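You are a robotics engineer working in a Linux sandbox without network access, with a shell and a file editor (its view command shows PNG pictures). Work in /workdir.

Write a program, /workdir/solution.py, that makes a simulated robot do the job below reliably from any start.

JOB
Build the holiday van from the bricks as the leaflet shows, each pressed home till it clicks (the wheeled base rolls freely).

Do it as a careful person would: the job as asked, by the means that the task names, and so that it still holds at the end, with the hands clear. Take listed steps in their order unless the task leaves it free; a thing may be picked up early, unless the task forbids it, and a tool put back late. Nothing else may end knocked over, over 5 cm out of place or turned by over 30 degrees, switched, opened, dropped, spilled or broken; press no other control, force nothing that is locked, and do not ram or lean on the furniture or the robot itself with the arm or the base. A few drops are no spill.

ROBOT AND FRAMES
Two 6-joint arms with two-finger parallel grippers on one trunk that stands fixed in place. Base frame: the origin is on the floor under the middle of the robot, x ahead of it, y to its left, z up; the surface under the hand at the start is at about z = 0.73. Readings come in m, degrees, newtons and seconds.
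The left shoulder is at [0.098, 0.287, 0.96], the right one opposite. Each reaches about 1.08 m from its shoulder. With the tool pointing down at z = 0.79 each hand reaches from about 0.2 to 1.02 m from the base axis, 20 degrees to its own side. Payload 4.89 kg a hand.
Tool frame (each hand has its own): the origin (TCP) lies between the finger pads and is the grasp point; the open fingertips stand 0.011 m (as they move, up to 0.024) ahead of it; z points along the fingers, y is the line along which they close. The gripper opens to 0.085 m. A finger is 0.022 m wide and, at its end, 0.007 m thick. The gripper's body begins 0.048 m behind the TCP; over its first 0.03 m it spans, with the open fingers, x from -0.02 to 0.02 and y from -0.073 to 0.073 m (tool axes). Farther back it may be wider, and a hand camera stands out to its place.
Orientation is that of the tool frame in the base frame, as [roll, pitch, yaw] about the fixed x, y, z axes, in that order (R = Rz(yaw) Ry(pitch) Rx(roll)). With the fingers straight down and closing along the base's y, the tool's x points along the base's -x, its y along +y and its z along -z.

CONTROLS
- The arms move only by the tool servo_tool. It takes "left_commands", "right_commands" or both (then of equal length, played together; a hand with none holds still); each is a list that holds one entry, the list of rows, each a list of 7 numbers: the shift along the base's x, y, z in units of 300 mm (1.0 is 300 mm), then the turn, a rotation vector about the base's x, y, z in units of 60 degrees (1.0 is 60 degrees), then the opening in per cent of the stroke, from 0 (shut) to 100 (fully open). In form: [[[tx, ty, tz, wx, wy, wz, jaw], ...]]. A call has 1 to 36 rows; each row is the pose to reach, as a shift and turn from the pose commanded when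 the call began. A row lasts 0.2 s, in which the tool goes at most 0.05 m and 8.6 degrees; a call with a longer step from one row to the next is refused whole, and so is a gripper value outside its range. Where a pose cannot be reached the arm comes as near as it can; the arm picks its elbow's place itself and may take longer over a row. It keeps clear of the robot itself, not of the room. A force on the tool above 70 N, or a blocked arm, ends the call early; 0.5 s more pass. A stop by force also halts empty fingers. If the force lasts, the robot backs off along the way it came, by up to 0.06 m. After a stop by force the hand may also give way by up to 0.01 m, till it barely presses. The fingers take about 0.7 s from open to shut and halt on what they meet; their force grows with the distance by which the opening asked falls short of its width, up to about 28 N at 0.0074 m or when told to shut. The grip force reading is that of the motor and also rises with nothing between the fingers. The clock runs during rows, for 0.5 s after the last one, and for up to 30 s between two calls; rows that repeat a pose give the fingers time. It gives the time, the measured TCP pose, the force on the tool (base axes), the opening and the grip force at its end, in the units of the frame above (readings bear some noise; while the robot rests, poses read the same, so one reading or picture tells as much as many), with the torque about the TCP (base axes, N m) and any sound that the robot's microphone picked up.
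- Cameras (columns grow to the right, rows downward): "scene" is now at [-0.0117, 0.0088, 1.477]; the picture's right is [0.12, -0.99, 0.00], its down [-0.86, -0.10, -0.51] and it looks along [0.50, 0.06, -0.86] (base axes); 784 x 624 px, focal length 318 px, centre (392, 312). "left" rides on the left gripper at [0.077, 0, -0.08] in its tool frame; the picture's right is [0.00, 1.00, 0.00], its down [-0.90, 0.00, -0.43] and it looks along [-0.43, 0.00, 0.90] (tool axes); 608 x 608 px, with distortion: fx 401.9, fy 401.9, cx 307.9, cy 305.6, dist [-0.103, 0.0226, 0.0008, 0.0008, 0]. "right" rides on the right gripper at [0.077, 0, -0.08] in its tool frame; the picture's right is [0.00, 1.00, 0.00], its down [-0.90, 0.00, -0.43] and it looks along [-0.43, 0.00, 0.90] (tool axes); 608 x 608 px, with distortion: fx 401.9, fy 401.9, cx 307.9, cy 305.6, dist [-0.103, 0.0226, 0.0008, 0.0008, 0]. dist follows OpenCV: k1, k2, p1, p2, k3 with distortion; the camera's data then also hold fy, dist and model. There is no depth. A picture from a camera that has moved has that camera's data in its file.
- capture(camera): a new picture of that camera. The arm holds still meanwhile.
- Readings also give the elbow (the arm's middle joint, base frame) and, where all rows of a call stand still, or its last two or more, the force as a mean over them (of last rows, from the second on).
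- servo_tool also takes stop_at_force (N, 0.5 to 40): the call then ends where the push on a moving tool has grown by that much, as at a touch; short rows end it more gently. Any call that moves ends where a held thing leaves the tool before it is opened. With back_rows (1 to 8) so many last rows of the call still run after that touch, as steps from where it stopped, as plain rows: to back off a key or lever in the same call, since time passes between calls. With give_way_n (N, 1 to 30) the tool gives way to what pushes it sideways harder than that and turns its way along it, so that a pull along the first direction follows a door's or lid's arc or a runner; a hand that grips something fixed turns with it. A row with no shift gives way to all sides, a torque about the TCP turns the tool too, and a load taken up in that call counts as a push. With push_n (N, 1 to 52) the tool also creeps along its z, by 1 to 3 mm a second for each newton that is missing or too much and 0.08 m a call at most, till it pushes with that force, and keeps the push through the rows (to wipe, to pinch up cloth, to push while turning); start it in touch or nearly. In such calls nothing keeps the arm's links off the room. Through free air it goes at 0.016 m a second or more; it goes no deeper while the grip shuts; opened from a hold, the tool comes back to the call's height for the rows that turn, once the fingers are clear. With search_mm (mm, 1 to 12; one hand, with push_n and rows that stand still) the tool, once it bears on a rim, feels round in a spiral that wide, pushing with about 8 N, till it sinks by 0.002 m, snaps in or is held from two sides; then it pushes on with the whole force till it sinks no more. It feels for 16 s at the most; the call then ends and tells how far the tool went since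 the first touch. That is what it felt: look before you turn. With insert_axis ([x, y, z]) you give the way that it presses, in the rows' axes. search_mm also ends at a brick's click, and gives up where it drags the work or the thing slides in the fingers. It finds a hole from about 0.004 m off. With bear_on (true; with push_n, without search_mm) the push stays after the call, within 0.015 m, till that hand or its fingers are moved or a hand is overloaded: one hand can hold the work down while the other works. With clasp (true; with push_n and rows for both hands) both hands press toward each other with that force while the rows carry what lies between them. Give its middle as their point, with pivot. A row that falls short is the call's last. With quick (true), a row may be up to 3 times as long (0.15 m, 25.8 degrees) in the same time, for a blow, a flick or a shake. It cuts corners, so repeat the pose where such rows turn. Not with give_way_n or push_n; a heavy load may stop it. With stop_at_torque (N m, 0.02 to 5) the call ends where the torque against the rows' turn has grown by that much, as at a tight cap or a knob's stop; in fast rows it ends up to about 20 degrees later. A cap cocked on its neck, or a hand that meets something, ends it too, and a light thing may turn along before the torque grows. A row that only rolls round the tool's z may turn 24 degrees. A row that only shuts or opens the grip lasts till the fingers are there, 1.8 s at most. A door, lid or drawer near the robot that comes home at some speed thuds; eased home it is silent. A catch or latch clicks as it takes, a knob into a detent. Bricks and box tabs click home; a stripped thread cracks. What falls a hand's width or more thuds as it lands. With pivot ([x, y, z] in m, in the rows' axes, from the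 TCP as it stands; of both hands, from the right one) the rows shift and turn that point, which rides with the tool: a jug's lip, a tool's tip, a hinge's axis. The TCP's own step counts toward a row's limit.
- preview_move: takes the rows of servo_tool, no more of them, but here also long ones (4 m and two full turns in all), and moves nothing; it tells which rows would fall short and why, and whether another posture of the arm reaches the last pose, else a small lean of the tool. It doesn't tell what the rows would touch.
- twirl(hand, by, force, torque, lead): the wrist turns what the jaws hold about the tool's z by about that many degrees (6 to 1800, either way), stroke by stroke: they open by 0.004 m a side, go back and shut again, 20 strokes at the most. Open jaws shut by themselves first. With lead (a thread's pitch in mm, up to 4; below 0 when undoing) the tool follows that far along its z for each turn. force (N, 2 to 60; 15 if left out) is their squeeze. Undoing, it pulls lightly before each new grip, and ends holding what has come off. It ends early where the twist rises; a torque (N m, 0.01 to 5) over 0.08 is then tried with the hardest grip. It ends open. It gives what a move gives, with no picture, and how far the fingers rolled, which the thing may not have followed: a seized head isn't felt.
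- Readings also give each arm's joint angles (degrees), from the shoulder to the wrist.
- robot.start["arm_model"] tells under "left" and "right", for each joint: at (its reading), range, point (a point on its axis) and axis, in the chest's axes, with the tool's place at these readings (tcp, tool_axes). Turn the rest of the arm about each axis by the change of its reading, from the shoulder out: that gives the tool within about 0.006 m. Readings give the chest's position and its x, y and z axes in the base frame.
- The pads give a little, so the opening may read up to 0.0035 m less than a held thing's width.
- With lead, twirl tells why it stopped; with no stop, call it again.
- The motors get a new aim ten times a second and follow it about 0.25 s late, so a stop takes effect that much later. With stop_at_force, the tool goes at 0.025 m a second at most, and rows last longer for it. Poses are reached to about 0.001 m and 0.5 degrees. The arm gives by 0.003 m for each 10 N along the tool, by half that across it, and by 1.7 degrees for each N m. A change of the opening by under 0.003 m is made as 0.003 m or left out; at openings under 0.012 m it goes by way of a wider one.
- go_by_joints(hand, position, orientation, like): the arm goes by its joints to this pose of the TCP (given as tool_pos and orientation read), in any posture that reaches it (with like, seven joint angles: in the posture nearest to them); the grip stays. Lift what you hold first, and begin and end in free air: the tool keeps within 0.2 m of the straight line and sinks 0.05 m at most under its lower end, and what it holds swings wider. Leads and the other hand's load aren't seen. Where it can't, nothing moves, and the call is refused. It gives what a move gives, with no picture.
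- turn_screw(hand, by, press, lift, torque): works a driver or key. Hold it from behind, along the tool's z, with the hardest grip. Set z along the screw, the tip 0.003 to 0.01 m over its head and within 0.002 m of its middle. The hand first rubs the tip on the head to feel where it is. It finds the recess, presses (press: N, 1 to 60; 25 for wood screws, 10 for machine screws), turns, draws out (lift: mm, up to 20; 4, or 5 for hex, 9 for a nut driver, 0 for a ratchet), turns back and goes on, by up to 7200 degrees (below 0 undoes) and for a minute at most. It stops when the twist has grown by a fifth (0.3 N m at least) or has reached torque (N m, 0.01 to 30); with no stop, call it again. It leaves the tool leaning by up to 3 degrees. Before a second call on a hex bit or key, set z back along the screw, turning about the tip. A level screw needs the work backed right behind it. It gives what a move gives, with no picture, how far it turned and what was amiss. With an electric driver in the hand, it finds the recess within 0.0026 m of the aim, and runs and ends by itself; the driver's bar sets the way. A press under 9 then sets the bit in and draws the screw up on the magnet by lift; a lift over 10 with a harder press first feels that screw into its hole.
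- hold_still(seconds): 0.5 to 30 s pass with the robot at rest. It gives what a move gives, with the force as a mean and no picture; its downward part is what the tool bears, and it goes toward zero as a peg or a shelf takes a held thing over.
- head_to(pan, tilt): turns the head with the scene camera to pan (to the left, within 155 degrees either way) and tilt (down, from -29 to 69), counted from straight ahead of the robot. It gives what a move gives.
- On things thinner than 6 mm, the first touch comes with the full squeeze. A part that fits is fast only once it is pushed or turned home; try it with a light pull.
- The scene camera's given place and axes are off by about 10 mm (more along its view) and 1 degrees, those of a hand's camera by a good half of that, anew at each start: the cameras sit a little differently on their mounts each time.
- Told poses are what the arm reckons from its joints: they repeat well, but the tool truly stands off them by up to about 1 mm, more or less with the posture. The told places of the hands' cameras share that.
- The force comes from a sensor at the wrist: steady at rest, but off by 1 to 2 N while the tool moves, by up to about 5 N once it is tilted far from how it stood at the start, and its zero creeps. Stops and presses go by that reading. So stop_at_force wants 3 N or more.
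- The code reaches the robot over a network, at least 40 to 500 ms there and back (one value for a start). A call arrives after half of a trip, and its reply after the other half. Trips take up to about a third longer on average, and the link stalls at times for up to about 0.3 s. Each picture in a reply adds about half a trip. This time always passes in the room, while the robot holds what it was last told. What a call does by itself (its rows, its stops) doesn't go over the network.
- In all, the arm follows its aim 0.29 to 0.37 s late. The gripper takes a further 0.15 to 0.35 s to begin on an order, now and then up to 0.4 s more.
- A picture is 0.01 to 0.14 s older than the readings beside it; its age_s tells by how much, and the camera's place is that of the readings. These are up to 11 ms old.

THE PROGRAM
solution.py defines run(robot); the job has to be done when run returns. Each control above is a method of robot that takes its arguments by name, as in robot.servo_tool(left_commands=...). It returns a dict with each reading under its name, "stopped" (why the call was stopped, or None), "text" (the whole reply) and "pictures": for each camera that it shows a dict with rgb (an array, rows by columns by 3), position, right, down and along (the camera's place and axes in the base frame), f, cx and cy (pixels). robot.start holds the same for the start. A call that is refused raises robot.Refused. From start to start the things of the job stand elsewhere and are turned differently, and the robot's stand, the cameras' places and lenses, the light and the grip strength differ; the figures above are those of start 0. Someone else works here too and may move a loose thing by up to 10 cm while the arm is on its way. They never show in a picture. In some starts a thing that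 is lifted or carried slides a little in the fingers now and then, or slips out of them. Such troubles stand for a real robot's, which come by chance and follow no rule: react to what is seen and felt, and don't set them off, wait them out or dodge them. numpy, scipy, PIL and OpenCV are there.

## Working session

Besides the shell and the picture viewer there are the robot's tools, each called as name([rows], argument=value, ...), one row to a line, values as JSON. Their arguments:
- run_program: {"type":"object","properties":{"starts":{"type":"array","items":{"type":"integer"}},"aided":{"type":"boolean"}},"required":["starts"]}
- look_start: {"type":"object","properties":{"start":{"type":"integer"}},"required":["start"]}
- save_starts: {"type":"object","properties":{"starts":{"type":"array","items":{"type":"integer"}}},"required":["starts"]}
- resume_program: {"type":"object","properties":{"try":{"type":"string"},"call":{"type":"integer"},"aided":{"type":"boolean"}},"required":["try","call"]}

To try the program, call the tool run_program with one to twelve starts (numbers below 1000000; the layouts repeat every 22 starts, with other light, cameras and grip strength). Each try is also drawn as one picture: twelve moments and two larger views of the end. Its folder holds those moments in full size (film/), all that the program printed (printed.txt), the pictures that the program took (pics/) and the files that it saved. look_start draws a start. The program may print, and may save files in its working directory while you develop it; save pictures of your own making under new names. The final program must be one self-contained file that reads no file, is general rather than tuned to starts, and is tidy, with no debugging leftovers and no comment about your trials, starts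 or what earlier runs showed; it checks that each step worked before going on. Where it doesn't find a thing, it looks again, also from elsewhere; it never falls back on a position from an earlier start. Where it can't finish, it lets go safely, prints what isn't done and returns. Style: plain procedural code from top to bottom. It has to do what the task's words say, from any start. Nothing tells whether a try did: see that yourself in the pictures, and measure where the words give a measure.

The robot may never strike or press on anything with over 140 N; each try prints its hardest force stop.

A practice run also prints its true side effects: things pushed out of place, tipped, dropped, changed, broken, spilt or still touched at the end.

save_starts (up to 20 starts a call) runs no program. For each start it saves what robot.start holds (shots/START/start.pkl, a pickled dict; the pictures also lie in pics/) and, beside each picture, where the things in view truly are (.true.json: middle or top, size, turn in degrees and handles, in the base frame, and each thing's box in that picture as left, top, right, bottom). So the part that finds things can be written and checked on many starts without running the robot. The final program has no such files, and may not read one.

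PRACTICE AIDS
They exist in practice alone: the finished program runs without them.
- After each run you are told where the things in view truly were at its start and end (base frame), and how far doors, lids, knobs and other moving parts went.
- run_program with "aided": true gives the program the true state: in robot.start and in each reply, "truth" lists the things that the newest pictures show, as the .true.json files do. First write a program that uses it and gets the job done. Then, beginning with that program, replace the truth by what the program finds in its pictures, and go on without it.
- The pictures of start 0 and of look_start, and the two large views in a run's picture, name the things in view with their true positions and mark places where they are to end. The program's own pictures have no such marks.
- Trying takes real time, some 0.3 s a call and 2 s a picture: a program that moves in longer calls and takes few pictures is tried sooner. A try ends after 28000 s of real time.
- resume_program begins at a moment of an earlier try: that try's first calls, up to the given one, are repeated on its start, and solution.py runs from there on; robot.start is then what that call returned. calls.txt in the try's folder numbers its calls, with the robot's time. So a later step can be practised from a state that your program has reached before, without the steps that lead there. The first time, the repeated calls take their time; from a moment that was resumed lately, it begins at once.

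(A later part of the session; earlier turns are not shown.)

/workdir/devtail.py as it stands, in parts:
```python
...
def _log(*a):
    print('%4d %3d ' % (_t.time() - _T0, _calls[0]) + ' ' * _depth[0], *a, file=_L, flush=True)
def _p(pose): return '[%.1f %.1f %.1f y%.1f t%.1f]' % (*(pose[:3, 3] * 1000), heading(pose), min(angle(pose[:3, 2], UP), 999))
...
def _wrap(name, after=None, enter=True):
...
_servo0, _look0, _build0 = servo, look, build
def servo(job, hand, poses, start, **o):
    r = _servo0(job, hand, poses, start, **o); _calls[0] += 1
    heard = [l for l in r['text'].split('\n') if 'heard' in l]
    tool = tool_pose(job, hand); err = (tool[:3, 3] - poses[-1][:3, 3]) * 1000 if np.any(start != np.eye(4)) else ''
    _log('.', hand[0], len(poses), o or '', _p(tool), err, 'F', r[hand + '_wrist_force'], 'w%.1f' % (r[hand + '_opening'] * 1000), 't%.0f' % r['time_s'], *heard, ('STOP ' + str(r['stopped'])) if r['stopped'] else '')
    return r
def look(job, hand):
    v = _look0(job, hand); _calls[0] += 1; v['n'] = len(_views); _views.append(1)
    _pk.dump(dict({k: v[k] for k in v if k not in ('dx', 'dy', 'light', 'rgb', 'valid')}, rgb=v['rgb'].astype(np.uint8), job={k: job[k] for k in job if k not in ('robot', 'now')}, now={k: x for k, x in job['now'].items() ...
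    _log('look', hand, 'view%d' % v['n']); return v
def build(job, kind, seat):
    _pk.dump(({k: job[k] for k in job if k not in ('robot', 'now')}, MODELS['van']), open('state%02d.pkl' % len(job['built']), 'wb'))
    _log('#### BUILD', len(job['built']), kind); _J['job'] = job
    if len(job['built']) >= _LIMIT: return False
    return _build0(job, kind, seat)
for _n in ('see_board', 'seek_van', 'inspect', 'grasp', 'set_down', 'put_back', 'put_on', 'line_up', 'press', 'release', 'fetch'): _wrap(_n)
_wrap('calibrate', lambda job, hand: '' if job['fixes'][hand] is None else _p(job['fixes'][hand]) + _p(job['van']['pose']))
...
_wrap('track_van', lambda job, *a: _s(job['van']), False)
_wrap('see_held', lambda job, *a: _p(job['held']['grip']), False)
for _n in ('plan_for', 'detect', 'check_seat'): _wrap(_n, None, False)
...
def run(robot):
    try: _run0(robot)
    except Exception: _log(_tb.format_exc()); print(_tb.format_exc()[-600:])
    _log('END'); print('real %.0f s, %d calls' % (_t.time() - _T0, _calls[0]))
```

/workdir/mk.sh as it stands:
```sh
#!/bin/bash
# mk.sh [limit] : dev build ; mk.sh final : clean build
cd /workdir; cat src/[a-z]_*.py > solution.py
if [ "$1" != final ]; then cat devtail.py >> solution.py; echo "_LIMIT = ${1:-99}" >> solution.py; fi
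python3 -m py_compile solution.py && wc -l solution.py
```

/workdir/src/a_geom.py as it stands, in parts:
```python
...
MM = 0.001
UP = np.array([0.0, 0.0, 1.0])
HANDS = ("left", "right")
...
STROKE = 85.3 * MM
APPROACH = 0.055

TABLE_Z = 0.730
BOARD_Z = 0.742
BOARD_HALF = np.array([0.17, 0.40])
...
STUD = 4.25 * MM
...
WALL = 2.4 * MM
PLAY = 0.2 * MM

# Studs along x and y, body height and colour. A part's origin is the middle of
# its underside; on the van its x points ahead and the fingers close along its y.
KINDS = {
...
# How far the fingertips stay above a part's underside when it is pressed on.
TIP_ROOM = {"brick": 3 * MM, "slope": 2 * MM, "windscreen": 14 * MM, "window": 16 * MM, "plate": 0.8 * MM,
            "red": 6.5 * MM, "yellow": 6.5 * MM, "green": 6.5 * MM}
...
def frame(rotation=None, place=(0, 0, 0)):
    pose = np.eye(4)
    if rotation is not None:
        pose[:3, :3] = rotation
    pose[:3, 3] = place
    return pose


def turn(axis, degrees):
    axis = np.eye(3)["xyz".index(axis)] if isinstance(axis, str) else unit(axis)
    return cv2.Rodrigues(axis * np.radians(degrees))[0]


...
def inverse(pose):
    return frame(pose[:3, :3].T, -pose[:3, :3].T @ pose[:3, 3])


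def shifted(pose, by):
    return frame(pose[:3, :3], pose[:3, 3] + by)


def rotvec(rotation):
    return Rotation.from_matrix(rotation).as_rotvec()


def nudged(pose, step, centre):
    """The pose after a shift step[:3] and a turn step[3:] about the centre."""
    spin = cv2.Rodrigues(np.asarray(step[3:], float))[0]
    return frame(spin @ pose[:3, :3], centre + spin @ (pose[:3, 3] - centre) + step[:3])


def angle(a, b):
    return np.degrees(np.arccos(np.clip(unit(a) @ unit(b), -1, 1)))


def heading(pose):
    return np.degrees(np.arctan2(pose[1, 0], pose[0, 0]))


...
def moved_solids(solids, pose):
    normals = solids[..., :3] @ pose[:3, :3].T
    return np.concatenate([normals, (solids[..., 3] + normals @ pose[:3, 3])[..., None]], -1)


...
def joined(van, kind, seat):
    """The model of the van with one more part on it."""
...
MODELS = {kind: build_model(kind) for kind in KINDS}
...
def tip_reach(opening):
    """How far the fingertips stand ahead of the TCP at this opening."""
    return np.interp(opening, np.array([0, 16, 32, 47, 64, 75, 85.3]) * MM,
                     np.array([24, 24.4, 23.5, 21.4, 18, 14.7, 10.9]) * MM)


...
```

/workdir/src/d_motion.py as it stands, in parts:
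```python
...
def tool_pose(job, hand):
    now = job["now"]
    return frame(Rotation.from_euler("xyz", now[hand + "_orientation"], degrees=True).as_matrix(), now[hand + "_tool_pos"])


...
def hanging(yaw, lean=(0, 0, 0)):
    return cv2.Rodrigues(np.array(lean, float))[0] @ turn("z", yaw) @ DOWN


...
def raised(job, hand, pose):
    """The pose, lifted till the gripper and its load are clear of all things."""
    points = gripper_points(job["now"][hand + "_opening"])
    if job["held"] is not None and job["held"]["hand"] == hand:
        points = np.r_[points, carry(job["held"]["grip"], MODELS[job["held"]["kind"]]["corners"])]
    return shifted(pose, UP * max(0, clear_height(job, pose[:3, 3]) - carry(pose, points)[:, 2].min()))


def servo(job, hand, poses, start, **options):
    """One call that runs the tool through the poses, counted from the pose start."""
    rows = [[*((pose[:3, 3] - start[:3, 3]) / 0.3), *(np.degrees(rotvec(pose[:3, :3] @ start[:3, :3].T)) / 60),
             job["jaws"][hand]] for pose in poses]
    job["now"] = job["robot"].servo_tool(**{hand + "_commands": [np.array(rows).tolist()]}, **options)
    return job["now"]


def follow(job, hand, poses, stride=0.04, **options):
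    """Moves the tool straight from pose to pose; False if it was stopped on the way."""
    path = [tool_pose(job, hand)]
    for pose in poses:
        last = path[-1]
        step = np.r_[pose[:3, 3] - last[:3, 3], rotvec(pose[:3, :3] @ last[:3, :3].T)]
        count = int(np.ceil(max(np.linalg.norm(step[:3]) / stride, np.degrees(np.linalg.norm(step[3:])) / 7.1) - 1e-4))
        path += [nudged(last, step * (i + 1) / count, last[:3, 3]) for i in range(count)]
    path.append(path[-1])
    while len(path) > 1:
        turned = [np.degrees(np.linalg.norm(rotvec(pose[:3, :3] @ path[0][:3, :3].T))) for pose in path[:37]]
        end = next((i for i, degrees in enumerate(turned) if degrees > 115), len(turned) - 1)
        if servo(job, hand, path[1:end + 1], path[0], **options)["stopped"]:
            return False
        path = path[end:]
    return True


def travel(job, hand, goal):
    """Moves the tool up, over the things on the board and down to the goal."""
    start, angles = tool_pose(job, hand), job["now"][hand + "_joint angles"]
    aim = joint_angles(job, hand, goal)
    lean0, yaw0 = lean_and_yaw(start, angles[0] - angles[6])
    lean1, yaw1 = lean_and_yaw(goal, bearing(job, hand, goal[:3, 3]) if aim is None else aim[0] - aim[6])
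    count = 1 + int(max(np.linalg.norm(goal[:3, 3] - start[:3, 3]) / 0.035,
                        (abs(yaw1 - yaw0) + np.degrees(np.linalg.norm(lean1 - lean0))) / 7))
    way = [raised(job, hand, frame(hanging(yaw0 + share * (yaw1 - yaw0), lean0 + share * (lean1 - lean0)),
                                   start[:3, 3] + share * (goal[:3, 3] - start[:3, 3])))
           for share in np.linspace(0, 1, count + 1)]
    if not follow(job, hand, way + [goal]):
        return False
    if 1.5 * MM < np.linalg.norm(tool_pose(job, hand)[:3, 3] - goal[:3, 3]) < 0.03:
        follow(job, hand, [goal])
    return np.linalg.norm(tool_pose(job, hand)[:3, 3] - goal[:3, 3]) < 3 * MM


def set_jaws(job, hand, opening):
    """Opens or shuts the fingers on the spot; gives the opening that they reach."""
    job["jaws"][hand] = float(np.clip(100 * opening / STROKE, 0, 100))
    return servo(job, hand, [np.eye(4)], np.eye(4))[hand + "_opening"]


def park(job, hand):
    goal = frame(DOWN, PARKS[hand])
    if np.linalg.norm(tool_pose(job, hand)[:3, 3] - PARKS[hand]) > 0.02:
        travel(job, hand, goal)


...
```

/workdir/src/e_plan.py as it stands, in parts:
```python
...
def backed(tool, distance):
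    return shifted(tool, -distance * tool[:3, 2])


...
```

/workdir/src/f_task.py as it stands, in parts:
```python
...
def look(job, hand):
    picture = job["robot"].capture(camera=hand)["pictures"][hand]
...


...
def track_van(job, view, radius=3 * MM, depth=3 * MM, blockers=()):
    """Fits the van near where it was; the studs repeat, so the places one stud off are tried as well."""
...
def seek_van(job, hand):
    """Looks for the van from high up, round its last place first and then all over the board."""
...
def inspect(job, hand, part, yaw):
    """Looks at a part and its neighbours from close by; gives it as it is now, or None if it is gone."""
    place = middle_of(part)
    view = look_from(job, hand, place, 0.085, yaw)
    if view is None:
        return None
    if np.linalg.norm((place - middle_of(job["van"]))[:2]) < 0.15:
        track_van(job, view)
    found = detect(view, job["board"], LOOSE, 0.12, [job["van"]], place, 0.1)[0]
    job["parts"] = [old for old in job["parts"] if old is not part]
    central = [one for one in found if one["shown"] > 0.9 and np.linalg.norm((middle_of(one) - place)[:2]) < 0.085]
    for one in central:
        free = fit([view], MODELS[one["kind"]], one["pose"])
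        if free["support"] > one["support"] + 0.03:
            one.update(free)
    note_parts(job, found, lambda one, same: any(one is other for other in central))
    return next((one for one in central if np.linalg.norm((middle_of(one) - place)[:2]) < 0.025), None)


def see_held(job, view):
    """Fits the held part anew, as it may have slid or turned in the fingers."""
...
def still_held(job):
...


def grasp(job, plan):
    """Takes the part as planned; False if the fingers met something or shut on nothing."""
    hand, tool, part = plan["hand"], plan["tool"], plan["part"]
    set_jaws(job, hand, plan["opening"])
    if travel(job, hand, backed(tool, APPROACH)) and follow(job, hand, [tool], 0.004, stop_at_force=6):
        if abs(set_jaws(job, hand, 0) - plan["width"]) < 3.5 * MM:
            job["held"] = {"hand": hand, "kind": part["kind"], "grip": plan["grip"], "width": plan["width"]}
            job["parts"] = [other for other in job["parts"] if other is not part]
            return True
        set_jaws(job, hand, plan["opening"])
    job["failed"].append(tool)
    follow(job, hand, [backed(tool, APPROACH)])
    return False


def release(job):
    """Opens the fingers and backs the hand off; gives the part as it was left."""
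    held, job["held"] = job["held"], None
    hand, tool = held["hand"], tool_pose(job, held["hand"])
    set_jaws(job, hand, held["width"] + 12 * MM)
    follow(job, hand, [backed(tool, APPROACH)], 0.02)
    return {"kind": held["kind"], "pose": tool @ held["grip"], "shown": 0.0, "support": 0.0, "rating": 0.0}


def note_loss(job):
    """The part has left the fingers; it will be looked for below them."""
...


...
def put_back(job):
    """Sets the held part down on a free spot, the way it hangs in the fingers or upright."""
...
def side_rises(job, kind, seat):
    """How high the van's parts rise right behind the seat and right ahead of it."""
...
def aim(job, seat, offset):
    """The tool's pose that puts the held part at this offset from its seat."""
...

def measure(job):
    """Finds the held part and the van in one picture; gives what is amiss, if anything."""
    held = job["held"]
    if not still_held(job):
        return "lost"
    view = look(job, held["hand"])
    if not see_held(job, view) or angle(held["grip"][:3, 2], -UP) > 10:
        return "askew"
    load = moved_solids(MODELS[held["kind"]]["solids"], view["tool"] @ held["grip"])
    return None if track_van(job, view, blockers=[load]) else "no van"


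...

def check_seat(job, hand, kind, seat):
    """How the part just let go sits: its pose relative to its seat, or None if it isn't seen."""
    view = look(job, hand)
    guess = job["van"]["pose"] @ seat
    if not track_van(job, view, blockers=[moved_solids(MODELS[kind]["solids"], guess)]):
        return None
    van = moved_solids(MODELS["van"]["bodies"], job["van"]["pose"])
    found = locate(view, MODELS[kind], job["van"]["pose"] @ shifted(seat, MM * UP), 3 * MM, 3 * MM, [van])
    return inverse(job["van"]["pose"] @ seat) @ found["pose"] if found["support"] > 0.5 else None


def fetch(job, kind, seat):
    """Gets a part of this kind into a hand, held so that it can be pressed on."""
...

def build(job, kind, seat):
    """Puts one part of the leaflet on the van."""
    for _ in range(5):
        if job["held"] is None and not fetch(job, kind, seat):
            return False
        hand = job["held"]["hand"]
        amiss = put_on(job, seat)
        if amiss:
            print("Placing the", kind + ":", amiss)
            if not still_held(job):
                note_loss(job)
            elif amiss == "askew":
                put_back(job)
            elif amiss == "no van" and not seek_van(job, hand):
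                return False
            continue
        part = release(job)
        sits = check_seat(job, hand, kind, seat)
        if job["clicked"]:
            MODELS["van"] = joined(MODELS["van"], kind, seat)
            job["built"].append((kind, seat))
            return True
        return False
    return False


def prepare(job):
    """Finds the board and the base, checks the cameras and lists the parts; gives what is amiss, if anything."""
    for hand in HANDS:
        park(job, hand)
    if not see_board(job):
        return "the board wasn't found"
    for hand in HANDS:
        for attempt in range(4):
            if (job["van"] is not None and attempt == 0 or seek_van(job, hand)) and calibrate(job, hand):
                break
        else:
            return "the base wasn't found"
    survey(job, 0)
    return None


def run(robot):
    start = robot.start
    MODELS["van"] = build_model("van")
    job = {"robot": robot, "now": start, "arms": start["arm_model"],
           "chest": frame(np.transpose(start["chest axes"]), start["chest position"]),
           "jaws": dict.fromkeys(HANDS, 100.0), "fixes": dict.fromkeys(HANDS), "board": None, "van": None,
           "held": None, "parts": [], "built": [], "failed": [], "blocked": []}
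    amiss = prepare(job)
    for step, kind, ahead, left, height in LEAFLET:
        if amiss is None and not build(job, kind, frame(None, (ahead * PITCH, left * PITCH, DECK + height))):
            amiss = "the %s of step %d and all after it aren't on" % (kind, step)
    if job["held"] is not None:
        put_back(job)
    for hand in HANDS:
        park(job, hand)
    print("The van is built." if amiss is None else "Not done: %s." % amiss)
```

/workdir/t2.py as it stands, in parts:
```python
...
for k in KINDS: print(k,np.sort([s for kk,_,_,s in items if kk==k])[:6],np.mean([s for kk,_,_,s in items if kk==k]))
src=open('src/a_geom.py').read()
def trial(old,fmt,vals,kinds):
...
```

```bash
cd /workdir
python3 - <<'E'
import re
def sub(path, a, b, new):
    s=open(path).read(); i=s.index(a); j=s.index(b,i) if b else len(s); open(path,'w').write(s[:i]+new+s[j:])
def rep(path, a, b):
    s=open(path).read(); assert s.count(a)==1,(a,s.count(a)); open(path,'w').write(s.replace(a,b))
A,D,F='src/a_geom.py','src/d_motion.py','src/f_task.py'
rep(A,'APPROACH = 0.055\n','APPROACH = 0.055\nSQUEEZE = 9 * MM  # asked of the fingers beyond a part\'s width, for their full force\nGIVE = 0.45 * MM  # by which the arm yields to each newton of a press\n')
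rep(A,'PLAY = 0.2 * MM\n','PLAY = 0.2 * MM\nCAUGHT = 3.5 * MM  # a part less high over its seat than this has the studs inside it\nHOVER = 1.5 * MM\n')
rep(A,'"plate": 0.8 * MM','"plate": 1.2 * MM')
rep(A,'def angle(a, b):','''def step_between(a, b):
    """The shift and turn that take the pose a to b."""
    return np.r_[b[:3, 3] - a[:3, 3], rotvec(b[:3, :3] @ a[:3, :3].T)]


def angle(a, b):''')
sub(D,'def servo(','def travel(','''def servo(job, hand, poses, start, **options):
    """One call that runs the tool through the poses, counted from the pose start; False if it was stopped."""
    steps = np.array([step_between(start, pose) for pose in poses]) / np.repeat([0.3, np.radians(60)], 3)
    jaws = float(np.clip(100 * job["jaws"][hand] / STROKE, 0, 100))
    job["now"] = job["robot"].servo_tool(**{hand + "_commands": [[step + [jaws] for step in steps.tolist()]]}, **options)
    job["clicked"] |= any("heard" in line and "click" in line for line in job["now"]["text"].splitlines())
    return not job["now"]["stopped"]


def follow(job, hand, poses, stride=0.04, loaded=False, **options):
    """Moves the tool straight from pose to pose; False if it was stopped on the way.

    The tool stands a little off the arm's aim, anew after each move, and far off it
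    when loaded. So the aim is kept count of, and only drawn toward the readings.
    """
    path = [job["aims"][hand]]
    for pose in poses:
        last = path[-1]
        step = step_between(last, pose)
        count = int(np.ceil(max(np.linalg.norm(step[:3]) / stride, np.degrees(np.linalg.norm(step[3:])) / 7.1) - 1e-4))
        path += [nudged(last, step * (i + 1) / count, last[:3, 3]) for i in range(count)]
    path.append(path[-1])
    going = True
    while going and len(path) > 1:
        turned = [np.degrees(np.linalg.norm(step_between(path[0], pose)[3:])) for pose in path[:37]]
        end = next((i for i, degrees in enumerate(turned) if degrees > 115), len(turned) - 1)
        going = servo(job, hand, path[1:end + 1], path[0], **options)
        path = path[end:]
    miss = step_between(path[0], tool_pose(job, hand))
    share = 0 if going and loaded else 0.4 if going and np.linalg.norm(miss[:3]) < 1.5 * MM else 1
    job["aims"][hand] = nudged(path[0], share * miss, path[0][:3, 3])
    return going


''')
sub(D,'def set_jaws(','def park(','''def set_jaws(job, hand, opening):
    """Opens or shuts the fingers on the spot."""
    job["jaws"][hand] = opening
    follow(job, hand, [], loaded=True)


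''')
sub(F,'def grasp(','def release(','''def grasp(job, plan):
    """Takes the part as planned; False if the fingers met something or shut on nothing."""
    hand, tool, part = plan["hand"], plan["tool"], plan["part"]
    job["jaws"][hand] = plan["opening"]
    if travel(job, hand, backed(tool, APPROACH)) and follow(job, hand, [tool], 4 * MM, stop_at_force=6):
        job["held"] = {"hand": hand, "kind": part["kind"], "grip": plan["grip"], "width": plan["width"]}
        set_jaws(job, hand, plan["width"] - SQUEEZE)
        if still_held(job):
            job["parts"] = [other for other in job["parts"] if other is not part]
            return True
        job["held"] = None
        set_jaws(job, hand, plan["opening"])
    job["failed"].append(tool)
    follow(job, hand, [backed(tool, APPROACH)])
    return False


''')
sub(F,'def measure(','def check_seat(','''def over_seat(job, seat):
    """Where the held part is, from its seat."""
    held = job["held"]
    return (inverse(job["van"]["pose"] @ seat) @ tool_pose(job, held["hand"]) @ held["grip"])[:3, 3]


def measure(job):
    """Finds the held part and the van in one picture; gives what is amiss, if anything."""
    held = job["held"]
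    if not still_held(job):
        return "it slipped out"
    view = look(job, held["hand"])
    if not see_held(job, view) or angle(held["grip"][:3, 2], -UP) > 10:
        return "it sits askew in the fingers"
    load = moved_solids(MODELS[held["kind"]]["solids"], view["tool"] @ held["grip"])
    return None if track_van(job, view, blockers=[load]) else "the van has moved"


def line_up(job, seat, offset):
    """Moves the held part to the offset from its seat, again while the readings show it off to a side."""
    for _ in range(4):
        follow(job, job["held"]["hand"], [aim(job, seat, offset)], 3 * MM)
        if np.linalg.norm((over_seat(job, seat) - offset)[:2]) < 0.3 * MM:
            break


def lower(job, hand, depth, stride, **options):
    return follow(job, hand, [shifted(job["aims"][hand], -depth * UP)], stride, **options)


def press(job, hand, force, gap=0.0):
    """Goes down by the gap and on till the arm's give makes about that force, which drops as the part sinks."""
    lower(job, hand, gap + GIVE * max(force - job["now"][hand + "_wrist_force"][2], 2), 1.4 * MM, loaded=True)


def unload(job, hand):
    """Takes the force off without moving the tool."""
    if job["now"][hand + "_wrist_force"][2] > 3:
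        follow(job, hand, [tool_pose(job, hand)], 3 * MM, loaded=True)


def bring_over(job, seat, rises):
    """Carries the held part down to just over the studs or its lower neighbour; gives what is amiss, if anything."""
    hand = job["held"]["hand"]
    offset = np.array([1.5 * MM * np.sign(round(rises[0] - rises[1], 4)), 0, max(STUD, min(rises)) + HOVER])
    travel(job, hand, raised(job, hand, aim(job, seat, offset + 0.015 * UP)))
    amiss = measure(job)
    if amiss is None:
        goal = aim(job, seat, offset)
        follow(job, hand, [shifted(goal, UP * (tool_pose(job, hand)[2, 3] - goal[2, 3]))])
        if not follow(job, hand, [goal], 4 * MM, stop_at_force=5):
            return "something is in its way"
    return amiss


def put_on(job, seat):
    """Gets the held part onto its studs and presses as hard as the grip bears; gives what is amiss, if anything."""
    held = job["held"]
    hand, rises = held["hand"], side_rises(job, held["kind"], seat)
    amiss = bring_over(job, seat, rises)
    nudges = 0.45 * MM * np.array([(0, 0), (0, 0), (1, 0), (-1, 0), (0, 1), (0, -1), (1, 1), (-1, -1), (1, -1), (-1, 1)])
    misses, force, job["clicked"] = 0, 0, False
    for _ in range(30):
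        amiss = amiss or measure(job)
        if amiss or misses == len(nudges):
            break
        height = over_seat(job, seat)[2]
        rim = min(rises) if STUD < min(rises) < height + 2 * MM else STUD
        if height < CAUGHT:
            if force > 35 or job["now"][hand + "_wrist_force"][2] < force - 7 and force > 20:
                unload(job, hand)
                return None
            force = max(force, 16) + 7
            press(job, hand, force)
        elif height < rim + 0.5 * HOVER or force:
            misses, force = misses + 1, 0
            follow(job, hand, [shifted(tool_pose(job, hand), (rim + HOVER - height) * UP)], 3 * MM)
        else:
            line_up(job, seat, np.r_[nudges[misses], rim + HOVER])
            if rim > STUD:
                lower(job, hand, over_seat(job, seat)[2] - STUD - HOVER, 2 * MM, stop_at_force=5)
            else:
                force = 16
                press(job, hand, force, over_seat(job, seat)[2] - 2.7 * MM)
        if job["clicked"]:
            unload(job, hand)
            return None
    unload(job, hand)
    return amiss or "it doesn't go onto its studs"


def push_home(job, hand, kind, seat):
    """Presses a part that has caught on its studs home with the shut fingertips."""
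    place = (-0.06 * seat[0, 3], 0, MODELS[kind]["high"][2] + CAUGHT + tip_reach(0))
    top = max((job["van"]["pose"] @ seat @ frame(hanging(facing), place) for facing in (0, 180)),
              key=lambda pose: pose[:3, 0] @ tool_pose(job, hand)[:3, 0])
    set_jaws(job, hand, 0)
    if follow(job, hand, [backed(top, 0.015), backed(top, 2 * MM)], 4 * MM, stop_at_force=6):
        for force in (18, 28, 38, 46, 54):
            if not job["clicked"]:
                press(job, hand, force)
    unload(job, hand)
    follow(job, hand, [backed(top, 0.03)], 0.01)
    set_jaws(job, hand, 0.07)


''')
sub(F,'def build(','def prepare(','''def build(job, kind, seat):
    """Puts one part of the leaflet on the van."""
    for _ in range(6):
        if job["held"] is None and not fetch(job, kind, seat):
            return False
        hand = job["held"]["hand"]
        amiss = put_on(job, seat)
        if amiss:
            print("The %s isn't on yet: %s." % (kind, amiss))
            if not still_held(job):
                note_loss(job)
            elif amiss != "the van has moved":
                put_back(job)
            elif not seek_van(job, hand):
                return False
            continue
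        part = release(job)
        sits = check_seat(job, hand, kind, seat)
        for _ in range(2):
            if not job["clicked"] and (sits is None or np.abs(sits[:2, 3]).max() < 2 * MM):
                push_home(job, hand, kind, seat)
                sits = check_seat(job, hand, kind, seat)
        if job["clicked"] or sits is not None and np.abs(sits[:3, 3]).max() < 1.2 * MM:
            MODELS["van"] = joined(MODELS["van"], kind, seat)
            job["built"].append((kind, seat))
            return True
        job["parts"].append(part if sits is None else dict(part, pose=job["van"]["pose"] @ seat @ sits))
    return False


''')
rep(F,'''"jaws": dict.fromkeys(HANDS, 100.0), "fixes"''','''"jaws": dict.fromkeys(HANDS, STROKE), "clicked": False, "fixes"''')
rep(F,'''    amiss = prepare(job)
''','''    job["aims"] = {hand: tool_pose(job, hand) for hand in HANDS}
    amiss = prepare(job)
''')
rep(F,'''            one.update(free)
''','''            one.update(free)
        if angle(one["pose"][:3, 2], UP) < 3 and abs(one["pose"][2, 3] - BOARD_Z) < 3 * MM:
            one["pose"] = frame(turn("z", heading(one["pose"])), (*one["pose"][:2, 3], (one["pose"][2, 3] + 2 * BOARD_Z) / 3))
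''')
T='devtail.py'
rep(T,"    r = _servo0(job, hand, poses, start, **o); _calls[0] += 1\n","    ok = _servo0(job, hand, poses, start, **o); _calls[0] += 1; r = job['now']\n")
rep(T,"if r['stopped'] else '')\n    return r","if r['stopped'] else '')\n    return ok")
rep(T,"'line_up', 'press', 'release', 'fetch')","'push_home', 'note_loss', 'fetch')")
rep(T,"_wrap('see_held',","_wrap('measure', lambda job: _p(inverse(job['van']['pose'] @ _J['seat']) @ tool_pose(job, job['held']['hand']) @ job['held']['grip']), False)\n_wrap('see_held',")
rep(T,"_J['job'] = job","_J['job'] = job; _J['seat'] = seat")
rep(T,"    v = _look0(job, hand); _calls[0] += 1;","    v = _look0(job, hand); _calls[0] += 1 + (not _views);")
rep(T,"_log('END'); print(","_log('END'); print('built', len(_J['job']['built']) if _J else 0, end=' '); print(")
E
./mk.sh; du -sh runs/010_start0; df -h /workdir | tail -1; free -g | head -2
```

```text
1677 solution.py
70M	runs/010_start0
/dev/vda        252G  2.4G   79G   3% /
               total        used        free      shared  buff/cache   available
Mem:               3           0           3           0           0           3
```

```bash
cd /workdir && python3 - <<'E'
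s=open('devtail.py').read()
s=s.replace("print('real %.0f s, %d calls' % (_t.time() - _T0, _calls[0]))","import resource; print('real %.0f s, %d calls, cpu %.0f s, %d MB' % (_t.time() - _T0, _calls[0], _t.process_time(), resource.getrusage(0).ru_maxrss / 1024))")
open('devtail.py','w').write(s)
E
./mk.sh
```

```text
1677 solution.py
```

run_program(starts=[44,46,49])

```text
start 44: the program ran to its end; ended at 759 s after 261 calls; force stops 0; side effects: none; picture: runs/017_start44/film.png
truly, at the start (base frame, m): dark grey wheeled base middle [0.509, 0.111, 0.76], turned -92.0 degrees; blue two-by-four brick middle [0.324, 0.065, 0.754], turned -156.0 degrees; blue two-by-four brick middle [0.417, 0.311, 0.754], turned -177.0 degrees; blue two-by-four brick middle [0.371, 0.44, 0.746], turned 178.0 degrees; blue two-by-four sloped brick middle [0.462, -0.316, 0.754], turned -3.0 degrees; blue two-by-four brick middle [0.487, 0.397, 0.754], turned -71.0 degrees; white one-by-four window frame middle [0.327, 0.269, 0.763], turned 53.0 degrees; white one-by-three window frame middle [0.286, 0.364, 0.763], turned -167.0 degrees; white one-by-three window frame middle [0.314, 0.13, 0.763], turned -3.0 degrees; blue two-by-four brick middle [0.398, -0.172, 0.754], turned 44.0 degrees; white three-by-four building plate middle [0.286, -0.025, 0.747], turned -85.0 degrees; white three-by-four building plate middle [0.481, -0.239, 0.747], turned 159.0 degrees; red two-by-two brick middle [0.312, -0.227, 0.754], turned 103.0 degrees; yellow two-by-two brick middle [0.438, 0.218, 0.754], turned 42.0 degrees; green round brick middle [0.309, -0.361, 0.754], turned 147.0 degrees; toy wheel middle [0.548, 0.061, 0.756], turned to -0.0 degrees (shut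 0.0, open 360.0)
truly, at the end (base frame, m): dark grey wheeled base middle [0.432, -0.067, 0.76], turned 120.0 degrees; blue two-by-four brick middle [0.424, -0.054, 0.786], turned 30.0 degrees; blue two-by-four brick middle [0.408, -0.026, 0.786], turned -150.0 degrees; blue two-by-four brick middle [0.371, 0.44, 0.746], turned 178.0 degrees; blue two-by-four sloped brick middle [0.456, -0.109, 0.786], turned -60.0 degrees; blue two-by-four brick middle [0.44, -0.081, 0.786], turned -150.0 degrees; white one-by-four window frame middle [0.444, -0.088, 0.815], turned 30.0 degrees; white one-by-three window frame middle [0.291, 0.337, 0.75], turned -166.0 degrees; white one-by-three window frame middle [0.324, 0.096, 0.75], turned -1.0 degrees; blue two-by-four brick middle [0.399, -0.172, 0.754], turned 44.0 degrees; white three-by-four building plate middle [0.287, -0.025, 0.747], turned -85.0 degrees; white three-by-four building plate middle [0.481, -0.239, 0.747], turned 159.0 degrees; red two-by-two brick middle [0.313, -0.227, 0.754], turned 103.0 degrees; yellow two-by-two brick middle [0.438, 0.218, 0.754], turned 42.0 degrees; green round brick middle [0.31, -0.361, 0.754], turned 147.0 degrees; toy wheel middle [0.422, -0.13, 0.756], turned to -7.2 degrees (shut 0.0, open 360.0)
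truly, parts that move: toy wheel turns from 0 (shut) to 360 (open) degrees: -0 at the start, -19.4 to 36.6 on the way, -7.2 at the end
The windscreen isn't on yet: it sits askew in the fingers.
Not done: the windscreen of step 4 and all after it aren't on.
built 4 real 1780 s, 261 calls, cpu 424 s, 414 MB

start 46: the program ran to its end; ended at 763 s after 346 calls; force stops 0; side effects: none; picture: runs/017_start46/film.png
truly, at the start (base frame, m): dark grey wheeled base middle [0.653, 0.21, 0.76], turned -46.0 degrees; blue two-by-four brick middle [0.58, -0.076, 0.742], turned -45.0 degrees; blue two-by-four brick middle [0.418, 0.291, 0.754], turned 135.0 degrees; blue two-by-four brick middle [0.521, 0.256, 0.754], turned -95.0 degrees; blue two-by-four sloped brick middle [0.965, -0.2, 0.752], turned 24.0 degrees; blue two-by-four brick middle [0.478, 0.328, 0.754], turned -155.0 degrees; white one-by-four window frame middle [0.383, 0.201, 0.763], turned -117.0 degrees; white one-by-three window frame middle [0.497, 0.188, 0.763], turned -77.0 degrees; white one-by-three window frame middle [0.477, 0.072, 0.763], turned 29.0 degrees; blue two-by-four brick middle [0.857, -0.085, 0.754], turned 87.0 degrees; white three-by-four building plate middle [0.555, 0.035, 0.747], turned 29.0 degrees; white three-by-four building plate middle [0.66, -0.114, 0.747], turned 94.0 degrees; red two-by-two brick middle [0.895, -0.271, 0.75], turned -91.0 degrees; yellow two-by-two brick middle [0.426, 0.389, 0.754], turned 168.0 degrees; green round brick middle [0.829, -0.19, 0.754], turned 16.0 degrees; toy wheel middle [0.647, 0.273, 0.756], turned to -0.0 degrees (shut 0.0, open 360.0)
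truly, at the end (base frame, m): dark grey wheeled base middle [0.673, 0.201, 0.76], turned -43.0 degrees; blue two-by-four brick middle [0.708, 0.168, 0.805], turned 47.0 degrees; blue two-by-four brick middle [0.661, 0.212, 0.786], turned 47.0 degrees; blue two-by-four brick middle [0.685, 0.19, 0.786], turned 48.0 degrees; blue two-by-four sloped brick middle [0.638, 0.233, 0.786], turned 137.0 degrees; blue two-by-four brick middle [0.708, 0.168, 0.786], turned -133.0 degrees; white one-by-four window frame middle [0.656, 0.217, 0.815], turned -133.0 degrees; white one-by-three window frame middle [0.663, 0.177, 0.815], turned -43.0 degrees; white one-by-three window frame middle [0.695, 0.213, 0.815], turned -43.0 degrees; blue two-by-four brick middle [0.506, 0.201, 0.754], turned 150.0 degrees; white three-by-four building plate middle [0.555, 0.035, 0.747], turned 29.0 degrees; white three-by-four building plate middle [0.66, -0.114, 0.747], turned 94.0 degrees; red two-by-two brick middle [0.895, -0.271, 0.75], turned -91.0 degrees; yellow two-by-two brick middle [0.426, 0.389, 0.754], turned 168.0 degrees; green round brick middle [0.829, -0.19, 0.754], turned 16.0 degrees
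truly, parts that move: toy wheel turns from 0 (shut) to 360 (open) degrees: -0 at the start, -45.7 to 69.3 on the way, -21.6 at the end
The slope isn't on yet: it sits askew in the fingers.
The brick isn't on yet: the van has moved.
The brick isn't on yet: the van has moved.
The brick isn't on yet: the van has moved.
The brick isn't on yet: the van has moved.
The brick isn't on yet: the van has moved.
The brick isn't on yet: the van has moved.
Not done: the brick of step 6 and all after it aren't on.
built 8 real 1652 s, 346 calls, cpu 209 s, 344 MB

start 49: the program ran to its end; ended at 424 s after 202 calls; force stops 0; side effects: none; picture: runs/017_start49/film.png
truly, at the start (base frame, m): dark grey wheeled base middle [0.656, 0.125, 0.76], turned -91.0 degrees; blue two-by-four brick middle [0.606, -0.275, 0.754], turned 170.0 degrees; blue two-by-four brick middle [0.548, 0.349, 0.754], turned 90.0 degrees; blue two-by-four brick middle [0.433, 0.09, 0.754], turned 123.0 degrees; blue two-by-four sloped brick middle [0.488, -0.08, 0.754], turned -4.0 degrees; blue two-by-four brick middle [0.626, 0.392, 0.754], turned 142.0 degrees; white one-by-four window frame middle [0.479, 0.244, 0.763], turned -166.0 degrees; white one-by-three window frame middle [0.447, 0.387, 0.763], turned -61.0 degrees; white one-by-three window frame middle [0.449, 0.009, 0.763], turned 146.0 degrees; blue two-by-four brick middle [0.603, -0.091, 0.754], turned 58.0 degrees; white three-by-four building plate middle [0.478, 0.167, 0.747], turned -172.0 degrees; white three-by-four building plate middle [0.465, -0.328, 0.747], turned -113.0 degrees; red two-by-two brick middle [0.608, -0.211, 0.754], turned -54.0 degrees; yellow two-by-two brick middle [0.547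, 0.27, 0.754], turned 90.0 degrees; green round brick middle [0.58, -0.349, 0.754], turned 62.0 degrees; toy wheel middle [0.617, 0.175, 0.756], turned to -0.0 degrees (shut 0.0, open 360.0)
truly, at the end (base frame, m): dark grey wheeled base middle [0.654, 0.134, 0.76], turned -92.0 degrees; blue two-by-four brick middle [0.606, -0.275, 0.754], turned 170.0 degrees; blue two-by-four brick middle [0.654, 0.118, 0.786], turned 178.0 degrees; blue two-by-four brick middle [0.656, 0.182, 0.786], turned 178.0 degrees; blue two-by-four sloped brick middle [0.653, 0.086, 0.786], turned -92.0 degrees; blue two-by-four brick middle [0.65, 0.227, 0.754], turned 170.0 degrees; white one-by-four window frame middle [0.654, 0.11, 0.815], turned -2.0 degrees; white one-by-three window frame middle [0.447, 0.387, 0.763], turned -61.0 degrees; white one-by-three window frame middle [0.45, 0.009, 0.763], turned 146.0 degrees; blue two-by-four brick middle [0.655, 0.15, 0.786], turned 178.0 degrees; white three-by-four building plate middle [0.478, 0.167, 0.747], turned -172.0 degrees; white three-by-four building plate middle [0.466, -0.328, 0.747], turned -113.0 degrees; red two-by-two brick middle [0.608, -0.211, 0.754], turned -54.0 degrees; yellow two-by-two brick middle [0.547, 0.27, 0.754], turned 90.0 degrees; green round brick middle [0.58, -0.349, 0.754], turned 62.0 degrees
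truly, parts that move: toy wheel turns from 0 (shut) to 360 (open) degrees: -0 at the start, -36.1 to -0 on the way, -13.8 at the end
The brick isn't on yet: it slipped out.
The brick slipped out of the fingers.
Not done: the brick of step 4 and all after it aren't on.
built 5 real 848 s, 202 calls, cpu 131 s, 334 MB
```

```bash
cd /workdir
cat > lg.sh <<'E'
#!/bin/bash
# lg.sh run : short log (no plain moves / looks)
grep -v "look \|see_held True\|track_van True\|= detect\|> inspect\|> fetch\|< fetch True\|> grasp\|< grasp True" runs/$1/log.txt | awk '!/^ *[0-9]+ +[0-9]+ +\. / || /STOP|heard/' | cut -c6-${2:-170} | sed 's/  */ /g'
E
chmod +x lg.sh; ./lg.sh 017_start44 | sed -n '22,200p'
```

```text
plate[480.7 -238.4 741.3 y68.9 t0.0] s0.76/1.00 r773
plate[286.3 -24.2 741.9 y5.1 t0.0] s0.76/1.00 r624
window[313.6 130.2 741.9 y-3.4 t0.0] s0.78/0.92 r442
 42 #### BUILD 0 brick
 42 = plan_for <right brick tool[324.8 63.3 759.4 y114.2 t180.0] w64/75 BUILD> 
 44 < inspect brick[323.8 65.5 741.7 y114.0 t0.0] s0.82/1.00 r757 
 44 = plan_for <right brick tool[323.8 65.5 762.8 y114.0 t180.0] w64/75 BUILD> 
 47 > put_on ([-16.0 0.0 31.9 y0.0 t0.0])
 49 = measure None [-0.1 -0.3 33.6 y-0.3 t0.2]
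 52 = measure None [-0.1 -0.1 5.5 y-0.2 t0.5]
 58 = measure None [0.5 0.0 4.1 y-0.2 t0.2]
 60 = measure None [0.5 -0.3 6.1 y-0.1 t0.1]
 66 = measure None [-0.2 -0.1 2.9 y0.1 t0.1]
 67 . r 4 [507.9 97.0 794.7 y88.6 t179.4] [0.13 0.8 7.46] F [-3.5, 0.0, 19.2] w63.6 t159 heard: click 
 71 = check_seat [-0.1 -0.0 0.1 y0.0 t0.3] 
 71 #### BUILD 1 brick
 71 = plan_for <left brick tool[417.3 311.4 761.7 y93.1 t180.0] w64/75 BUILD> 
 74 < inspect brick[417.0 311.4 741.7 y93.0 t0.0] s0.75/1.00 r646 
 74 = plan_for <left brick tool[417.0 311.4 762.7 y93.0 t180.0] w64/75 BUILD> 
 77 > put_on ([-48.0 0.0 31.9 y0.0 t0.0])
 80 = measure None [-0.5 0.9 41.6 y0.0 t0.3]
 83 = measure None [-2.0 0.0 6.0 y0.3 t0.3]
 88 = measure None [0.3 0.1 2.8 y0.2 t0.4]
 90 = measure None [0.8 0.1 -0.1 y-0.1 t0.3]
 94 = check_seat [-0.1 0.0 -0.1 y0.2 t0.2] 
 94 > push_home (left, brick, [-48.0 0.0 31.9 y0.0 t0.0])
105 = check_seat [-0.0 0.1 0.2 y0.2 t0.4] 
105 > push_home (left, brick, [-48.0 0.0 31.9 y0.0 t0.0])
116 = check_seat [0.1 0.1 0.4 y0.2 t1.1] 
116 #### BUILD 2 brick
116 = plan_for <left brick tool[488.4 397.3 760.2 y-160.8 t180.0] w64/75 BUILD> 
118 < inspect brick[487.3 397.1 741.8 y19.0 t0.0] s0.74/1.00 r586 
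118 = plan_for <left brick tool[487.3 397.1 762.9 y-161.0 t180.0] w64/75 BUILD> 
121 > put_on ([16.0 0.0 31.9 y0.0 t0.0])
123 = measure None [1.7 0.2 41.0 y0.1 t0.8]
126 = measure None [1.4 -0.5 5.9 y0.2 t0.2]
132 = measure None [0.0 -0.0 1.3 y-0.2 t0.6]
133 . l 4 [509.6 122.3 795.3 y-91.8 t179.7] [ 0.21 -0.42 7.8 ] F [-4.4, 0.6, 20.3] w63.6 t298 heard: click 
137 = check_seat [-0.2 0.2 0.4 y-0.0 t1.3] 
137 #### BUILD 3 slope
137 = plan_for <right slope tool[459.0 -316.0 759.3 y177.2 t180.0] w64/75 BUILD> 
140 < inspect slope[462.7 -315.0 741.7 y-2.9 t0.0] s0.83/1.00 r513 
140 = plan_for <right slope tool[458.7 -314.8 761.7 y177.1 t180.0] w64/75 BUILD> 
145 < grasp False 
145 = plan_for <right slope tool[462.8 -312.0 767.2 y87.1 t180.0] w32/43 down[492.3 -91.1 767.5 y-150.0 t180.0][494.9 -89.6 742.0 y120.0 t0.0]> 
147 = plan_for <right slope tool[408.1 -351.5 760.6 y173.7 t180.0] w64/75 BUILD> 
149 < inspect slope[412.6 -351.5 741.7 y-6.4 t0.0] s0.87/1.00 r547 
149 = plan_for <right slope tool[408.6 -351.0 761.7 y173.6 t180.0] w64/75 BUILD> 
152 > put_on ([48.0 0.0 31.9 y0.0 t0.0])
154 = measure None [1.8 -0.2 41.1 y0.0 t0.6]
157 = measure None [1.3 -0.2 5.4 y0.2 t0.3]
163 = measure None [0.6 0.0 2.8 y-0.0 t1.0]
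165 = measure None [0.4 0.3 2.7 y0.4 t1.2]
166 . r 4 [509.7 153.5 793.6 y-91.9 t179.6] [ 0.01 1.81 11.35] F [-3.2, 0.3, 23.4] w63.6 t368 heard: click 
170 = check_seat [0.3 0.0 -0.0 y0.1 t0.2] 
170 #### BUILD 4 windscreen
170 = plan_for <left windscreen tool[327.1 268.7 775.6 y142.8 t180.0] w64/75 BUILD> 
173 < inspect windscreen[327.5 269.3 742.0 y142.7 t0.0] s0.81/1.00 r694 
173 = plan_for <left windscreen tool[327.5 269.3 774.0 y142.7 t180.0] w64/75 BUILD> 
176 > put_on ([24.0 0.0 51.1 y0.0 t0.0])
179 = measure None [-0.2 0.2 22.1 y-0.2 t1.2]
182 = measure None [-0.4 -0.6 6.2 y-0.4 t0.1]
188 = measure it sits askew in the fingers [10.8 3.7 -8.0 y0.2 t34.0]
189 . l 3 [510.4 132.7 825.4 y-92.0 t179.2] [ 0.4 -0.2 0.1] F [0.6, 0.3, 0.6] w63.6 t417 heard: click 
189 < put_on it sits askew in the fingers 
189 > put_back ()
189 > set_down ([474.6 -52.8 781.0 y119.7 t145.7])
193 . l 20 {'stop_at_force': 5} [476.3 -51.9 826.2 y120.4 t142.6] [-3.16 -1.63 44.47] F [1.2, -0.6, -1.4] w63.6 t429 heard: pop, click STOP stopped in row 10 (lef
193 > put_back ()
193 > set_down ([523.9 -103.2 781.6 y-119.6 t142.6])
194 . l 27 [522.1 -101.4 856.3 y-124.6 t144.4] [ 0. -0.14 -0.1 ] F [1.1, 0.3, -2.5] w63.6 t436 heard: pop 
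197 . l 22 {'stop_at_force': 5} [523.5 -103.8 826.4 y-119.5 t142.2] [-0.36 -0.64 51.93] F [1.1, 1.0, -0.2] w63.6 t442 STOP stopped in row 10 (left hand): the fo
197 > put_back ()
197 > set_down ([395.5 -62.9 773.4 y120.0 t179.4])
201 . l 19 {'stop_at_force': 5} [395.5 -62.7 825.2 y120.1 t179.6] [-0.09 -0.52 48.13] F [-0.2, -0.1, 0.4] w63.6 t453 heard: click STOP stopped in row 8 (left 
201 > put_back ()
201 > set_down ([397.3 12.8 774.6 y120.2 t179.4])
204 . l 19 {'stop_at_force': 5} [397.5 13.1 825.1 y120.1 t179.6] [ 0.75 0.2 48.26] F [0.0, 0.0, 0.3] w63.6 t460 STOP stopped in row 8 (left hand): the for
204 > put_back ()
204 > set_down ([503.5 310.1 774.3 y179.9 t179.6])
207 . l 19 {'stop_at_force': 5} [504.2 310.4 825.1 y179.7 t179.8] [-0.3 0.34 48.87] F [-0.3, -0.2, 1.0] w63.6 t468 STOP stopped in row 8 (left hand): th
207 > put_back ()
207 > set_down ([379.3 312.7 773.7 y150.0 t179.6])
210 . l 19 {'stop_at_force': 5} [379.5 312.2 829.3 y150.4 t179.5] [ 0.26 -0.27 52.91] F [-0.2, 0.3, 0.8] w63.6 t475 heard: pop STOP stopped in row 7 (le
210 > put_back ()
210 > set_down ([400.3 136.9 773.9 y149.8 t179.9])
213 . l 19 {'stop_at_force': 5} [400.1 137.3 825.2 y149.4 t179.6] [ 0.06 0.05 48.47] F [-0.2, 0.4, -0.8] w63.6 t483 STOP stopped in row 8 (left hand)
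213 > put_back ()
213 > set_down ([546.0 -41.1 774.2 y149.8 t179.5])
214 . l 9 [545.6 -41.1 847.8 y149.8 t179.6] [-0.44 0.01 0.22] F [0.2, 0.8, -1.3] w63.6 t485 heard: click, pop 
216 . l 19 {'stop_at_force': 5} [546.4 -41.3 824.9 y150.3 t179.6] [ 0.69 -0.58 48.02] F [-0.2, -0.1, 0.5] w63.6 t490 heard: click STOP stopped in ro
216 > put_back ()
216 > set_down ([444.6 -88.3 774.4 y120.3 t179.3])
219 . l 19 {'stop_at_force': 5} [444.3 -88.5 825.1 y120.2 t179.3] [-0.53 -0.11 48.28] F [0.2, 0.5, 0.7] w63.6 t497 STOP stopped in row 8 (left han
221 = plan_for <right windscreen tool[444.4 -88.6 824.9 y119.8 t179.8] w64/75 BUILD> 
224 > survey (1)
234 < survey None [447.2 11.5 742.0 y-1.3 t0.0] n=10
brick[370.4 428.8 743.6 y-70.1 t88.7] s0.60/1.00 r160
yellow[438.2 217.3 744.2 y42.5 t0.0] s0.62/1.00 r307
brick[424.0 -52.0 760.3 y120.4 t0.0] s0.68/1.00 r475
brick[398.6 -171.8 740.0 y133.5 t0.0] s0.73/1.00 r541
red[311.8 -227.6 738.1 y13.3 t0.0] s0.84/0.58 r221
plate[481.0 -238.2 741.4 y68.9 t0.0] s0.67/1.00 r665
window[441.8 -71.0 759.9 y30.3 t0.0] s0.63/1.00 r265
slope[463.3 -90.4 749.1 y-63.5 t15.3] s0.56/1.00 r325
green[309.2 -360.9 739.5 y58.0 t0.0] s0.70/0.47 r134
windscreen[453.2 -52.0 744.9 y120.4 t0.0] s0.55/0.68 r228
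234 = plan_for <right window tool[451.2 -87.2 807.0 y-59.7 t120.0] w48/59 down[381.0 -271.0 789.1 y120.0 t120.0][390.4 -287.3 742.0 y-150.0 t0.0]> 
237 = plan_for <right brick tool[420.9 -46.8 781.4 y120.4 t180.0] w64/69 down[345.3 58.6 763.1 y-120.0 t180.0][348.3 63.8 742.0 y-120.0 t0.0]> 
240 = plan_for <right windscreen tool[453.2 -52.0 776.9 y120.4 t180.0] w64/75 BUILD> 
242 > survey (2)
247 < survey None [447.2 11.5 742.0 y-1.3 t0.0] n=11
brick[398.3 -39.3 756.6 y32.9 t12.6] s0.61/1.00 r379
brick[398.7 -171.4 740.2 y133.6 t0.0] s0.77/1.00 r506
brick[430.7 -24.3 762.3 y31.3 t5.0] s0.58/0.93 r364
slope[460.1 -105.7 764.7 y-60.1 t8.7] s0.81/1.00 r448
red[312.4 -226.4 741.1 y13.3 t0.0] s0.78/1.00 r319
plate[287.7 -24.9 743.7 y5.0 t0.0] s0.69/1.00 r688
yellow[438.7 222.9 738.1 y42.6 t0.0] s0.75/1.00 r430
window[324.0 117.9 749.3 y-1.4 t89.9] s0.66/1.00 r346
green[309.0 -360.5 738.6 y57.2 t0.0] s0.68/1.00 r231
plate[481.4 -238.6 741.9 y68.9 t0.0] s0.71/1.00 r681
windscreen[453.9 -44.9 765.2 y113.8 t18.5] s0.53/1.00 r273
247 = plan_for <right windscreen tool[444.0 -47.7 812.9 y98.5 t132.8] w64/75 down[384.0 -276.2 789.1 y120.0 t120.0][390.4 -287.3 742.0 y120.0 t0.0]> 
250 > survey (3)
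260 < survey None [447.2 11.5 742.0 y-1.3 t0.0] n=13
brick[370.8 428.5 744.6 y-91.4 t88.6] s0.58/1.00 r200
window[286.5 357.9 752.8 y13.8 t91.0] s0.76/1.00 r210
yellow[437.0 217.0 744.8 y42.1 t0.0] s0.65/1.00 r337
window[324.5 117.0 750.3 y-1.4 t90.2] s0.80/1.00 r260
brick[429.6 -52.4 758.8 y120.3 t0.0] s0.65/1.00 r611
brick[399.1 -172.1 739.6 y133.5 t0.0] s0.73/1.00 r678
brick[411.6 -23.6 761.6 y120.0 t0.0] s0.69/1.00 r653
red[312.5 -227.6 738.7 y13.2 t0.0] s0.85/1.00 r368
plate[480.9 -238.4 741.2 y68.9 t0.0] s0.73/1.00 r649
plate[286.6 -24.2 741.8 y5.1 t0.0] s0.80/1.00 r627
window[453.3 -115.4 745.4 y108.2 t36.5] s0.56/1.00 r122
slope[481.9 -105.0 741.9 y91.5 t81.4] s0.73/1.00 r191
green[310.1 -361.4 738.1 y56.9 t0.0] s0.74/1.00 r250
260 < fetch False 
261 END
```

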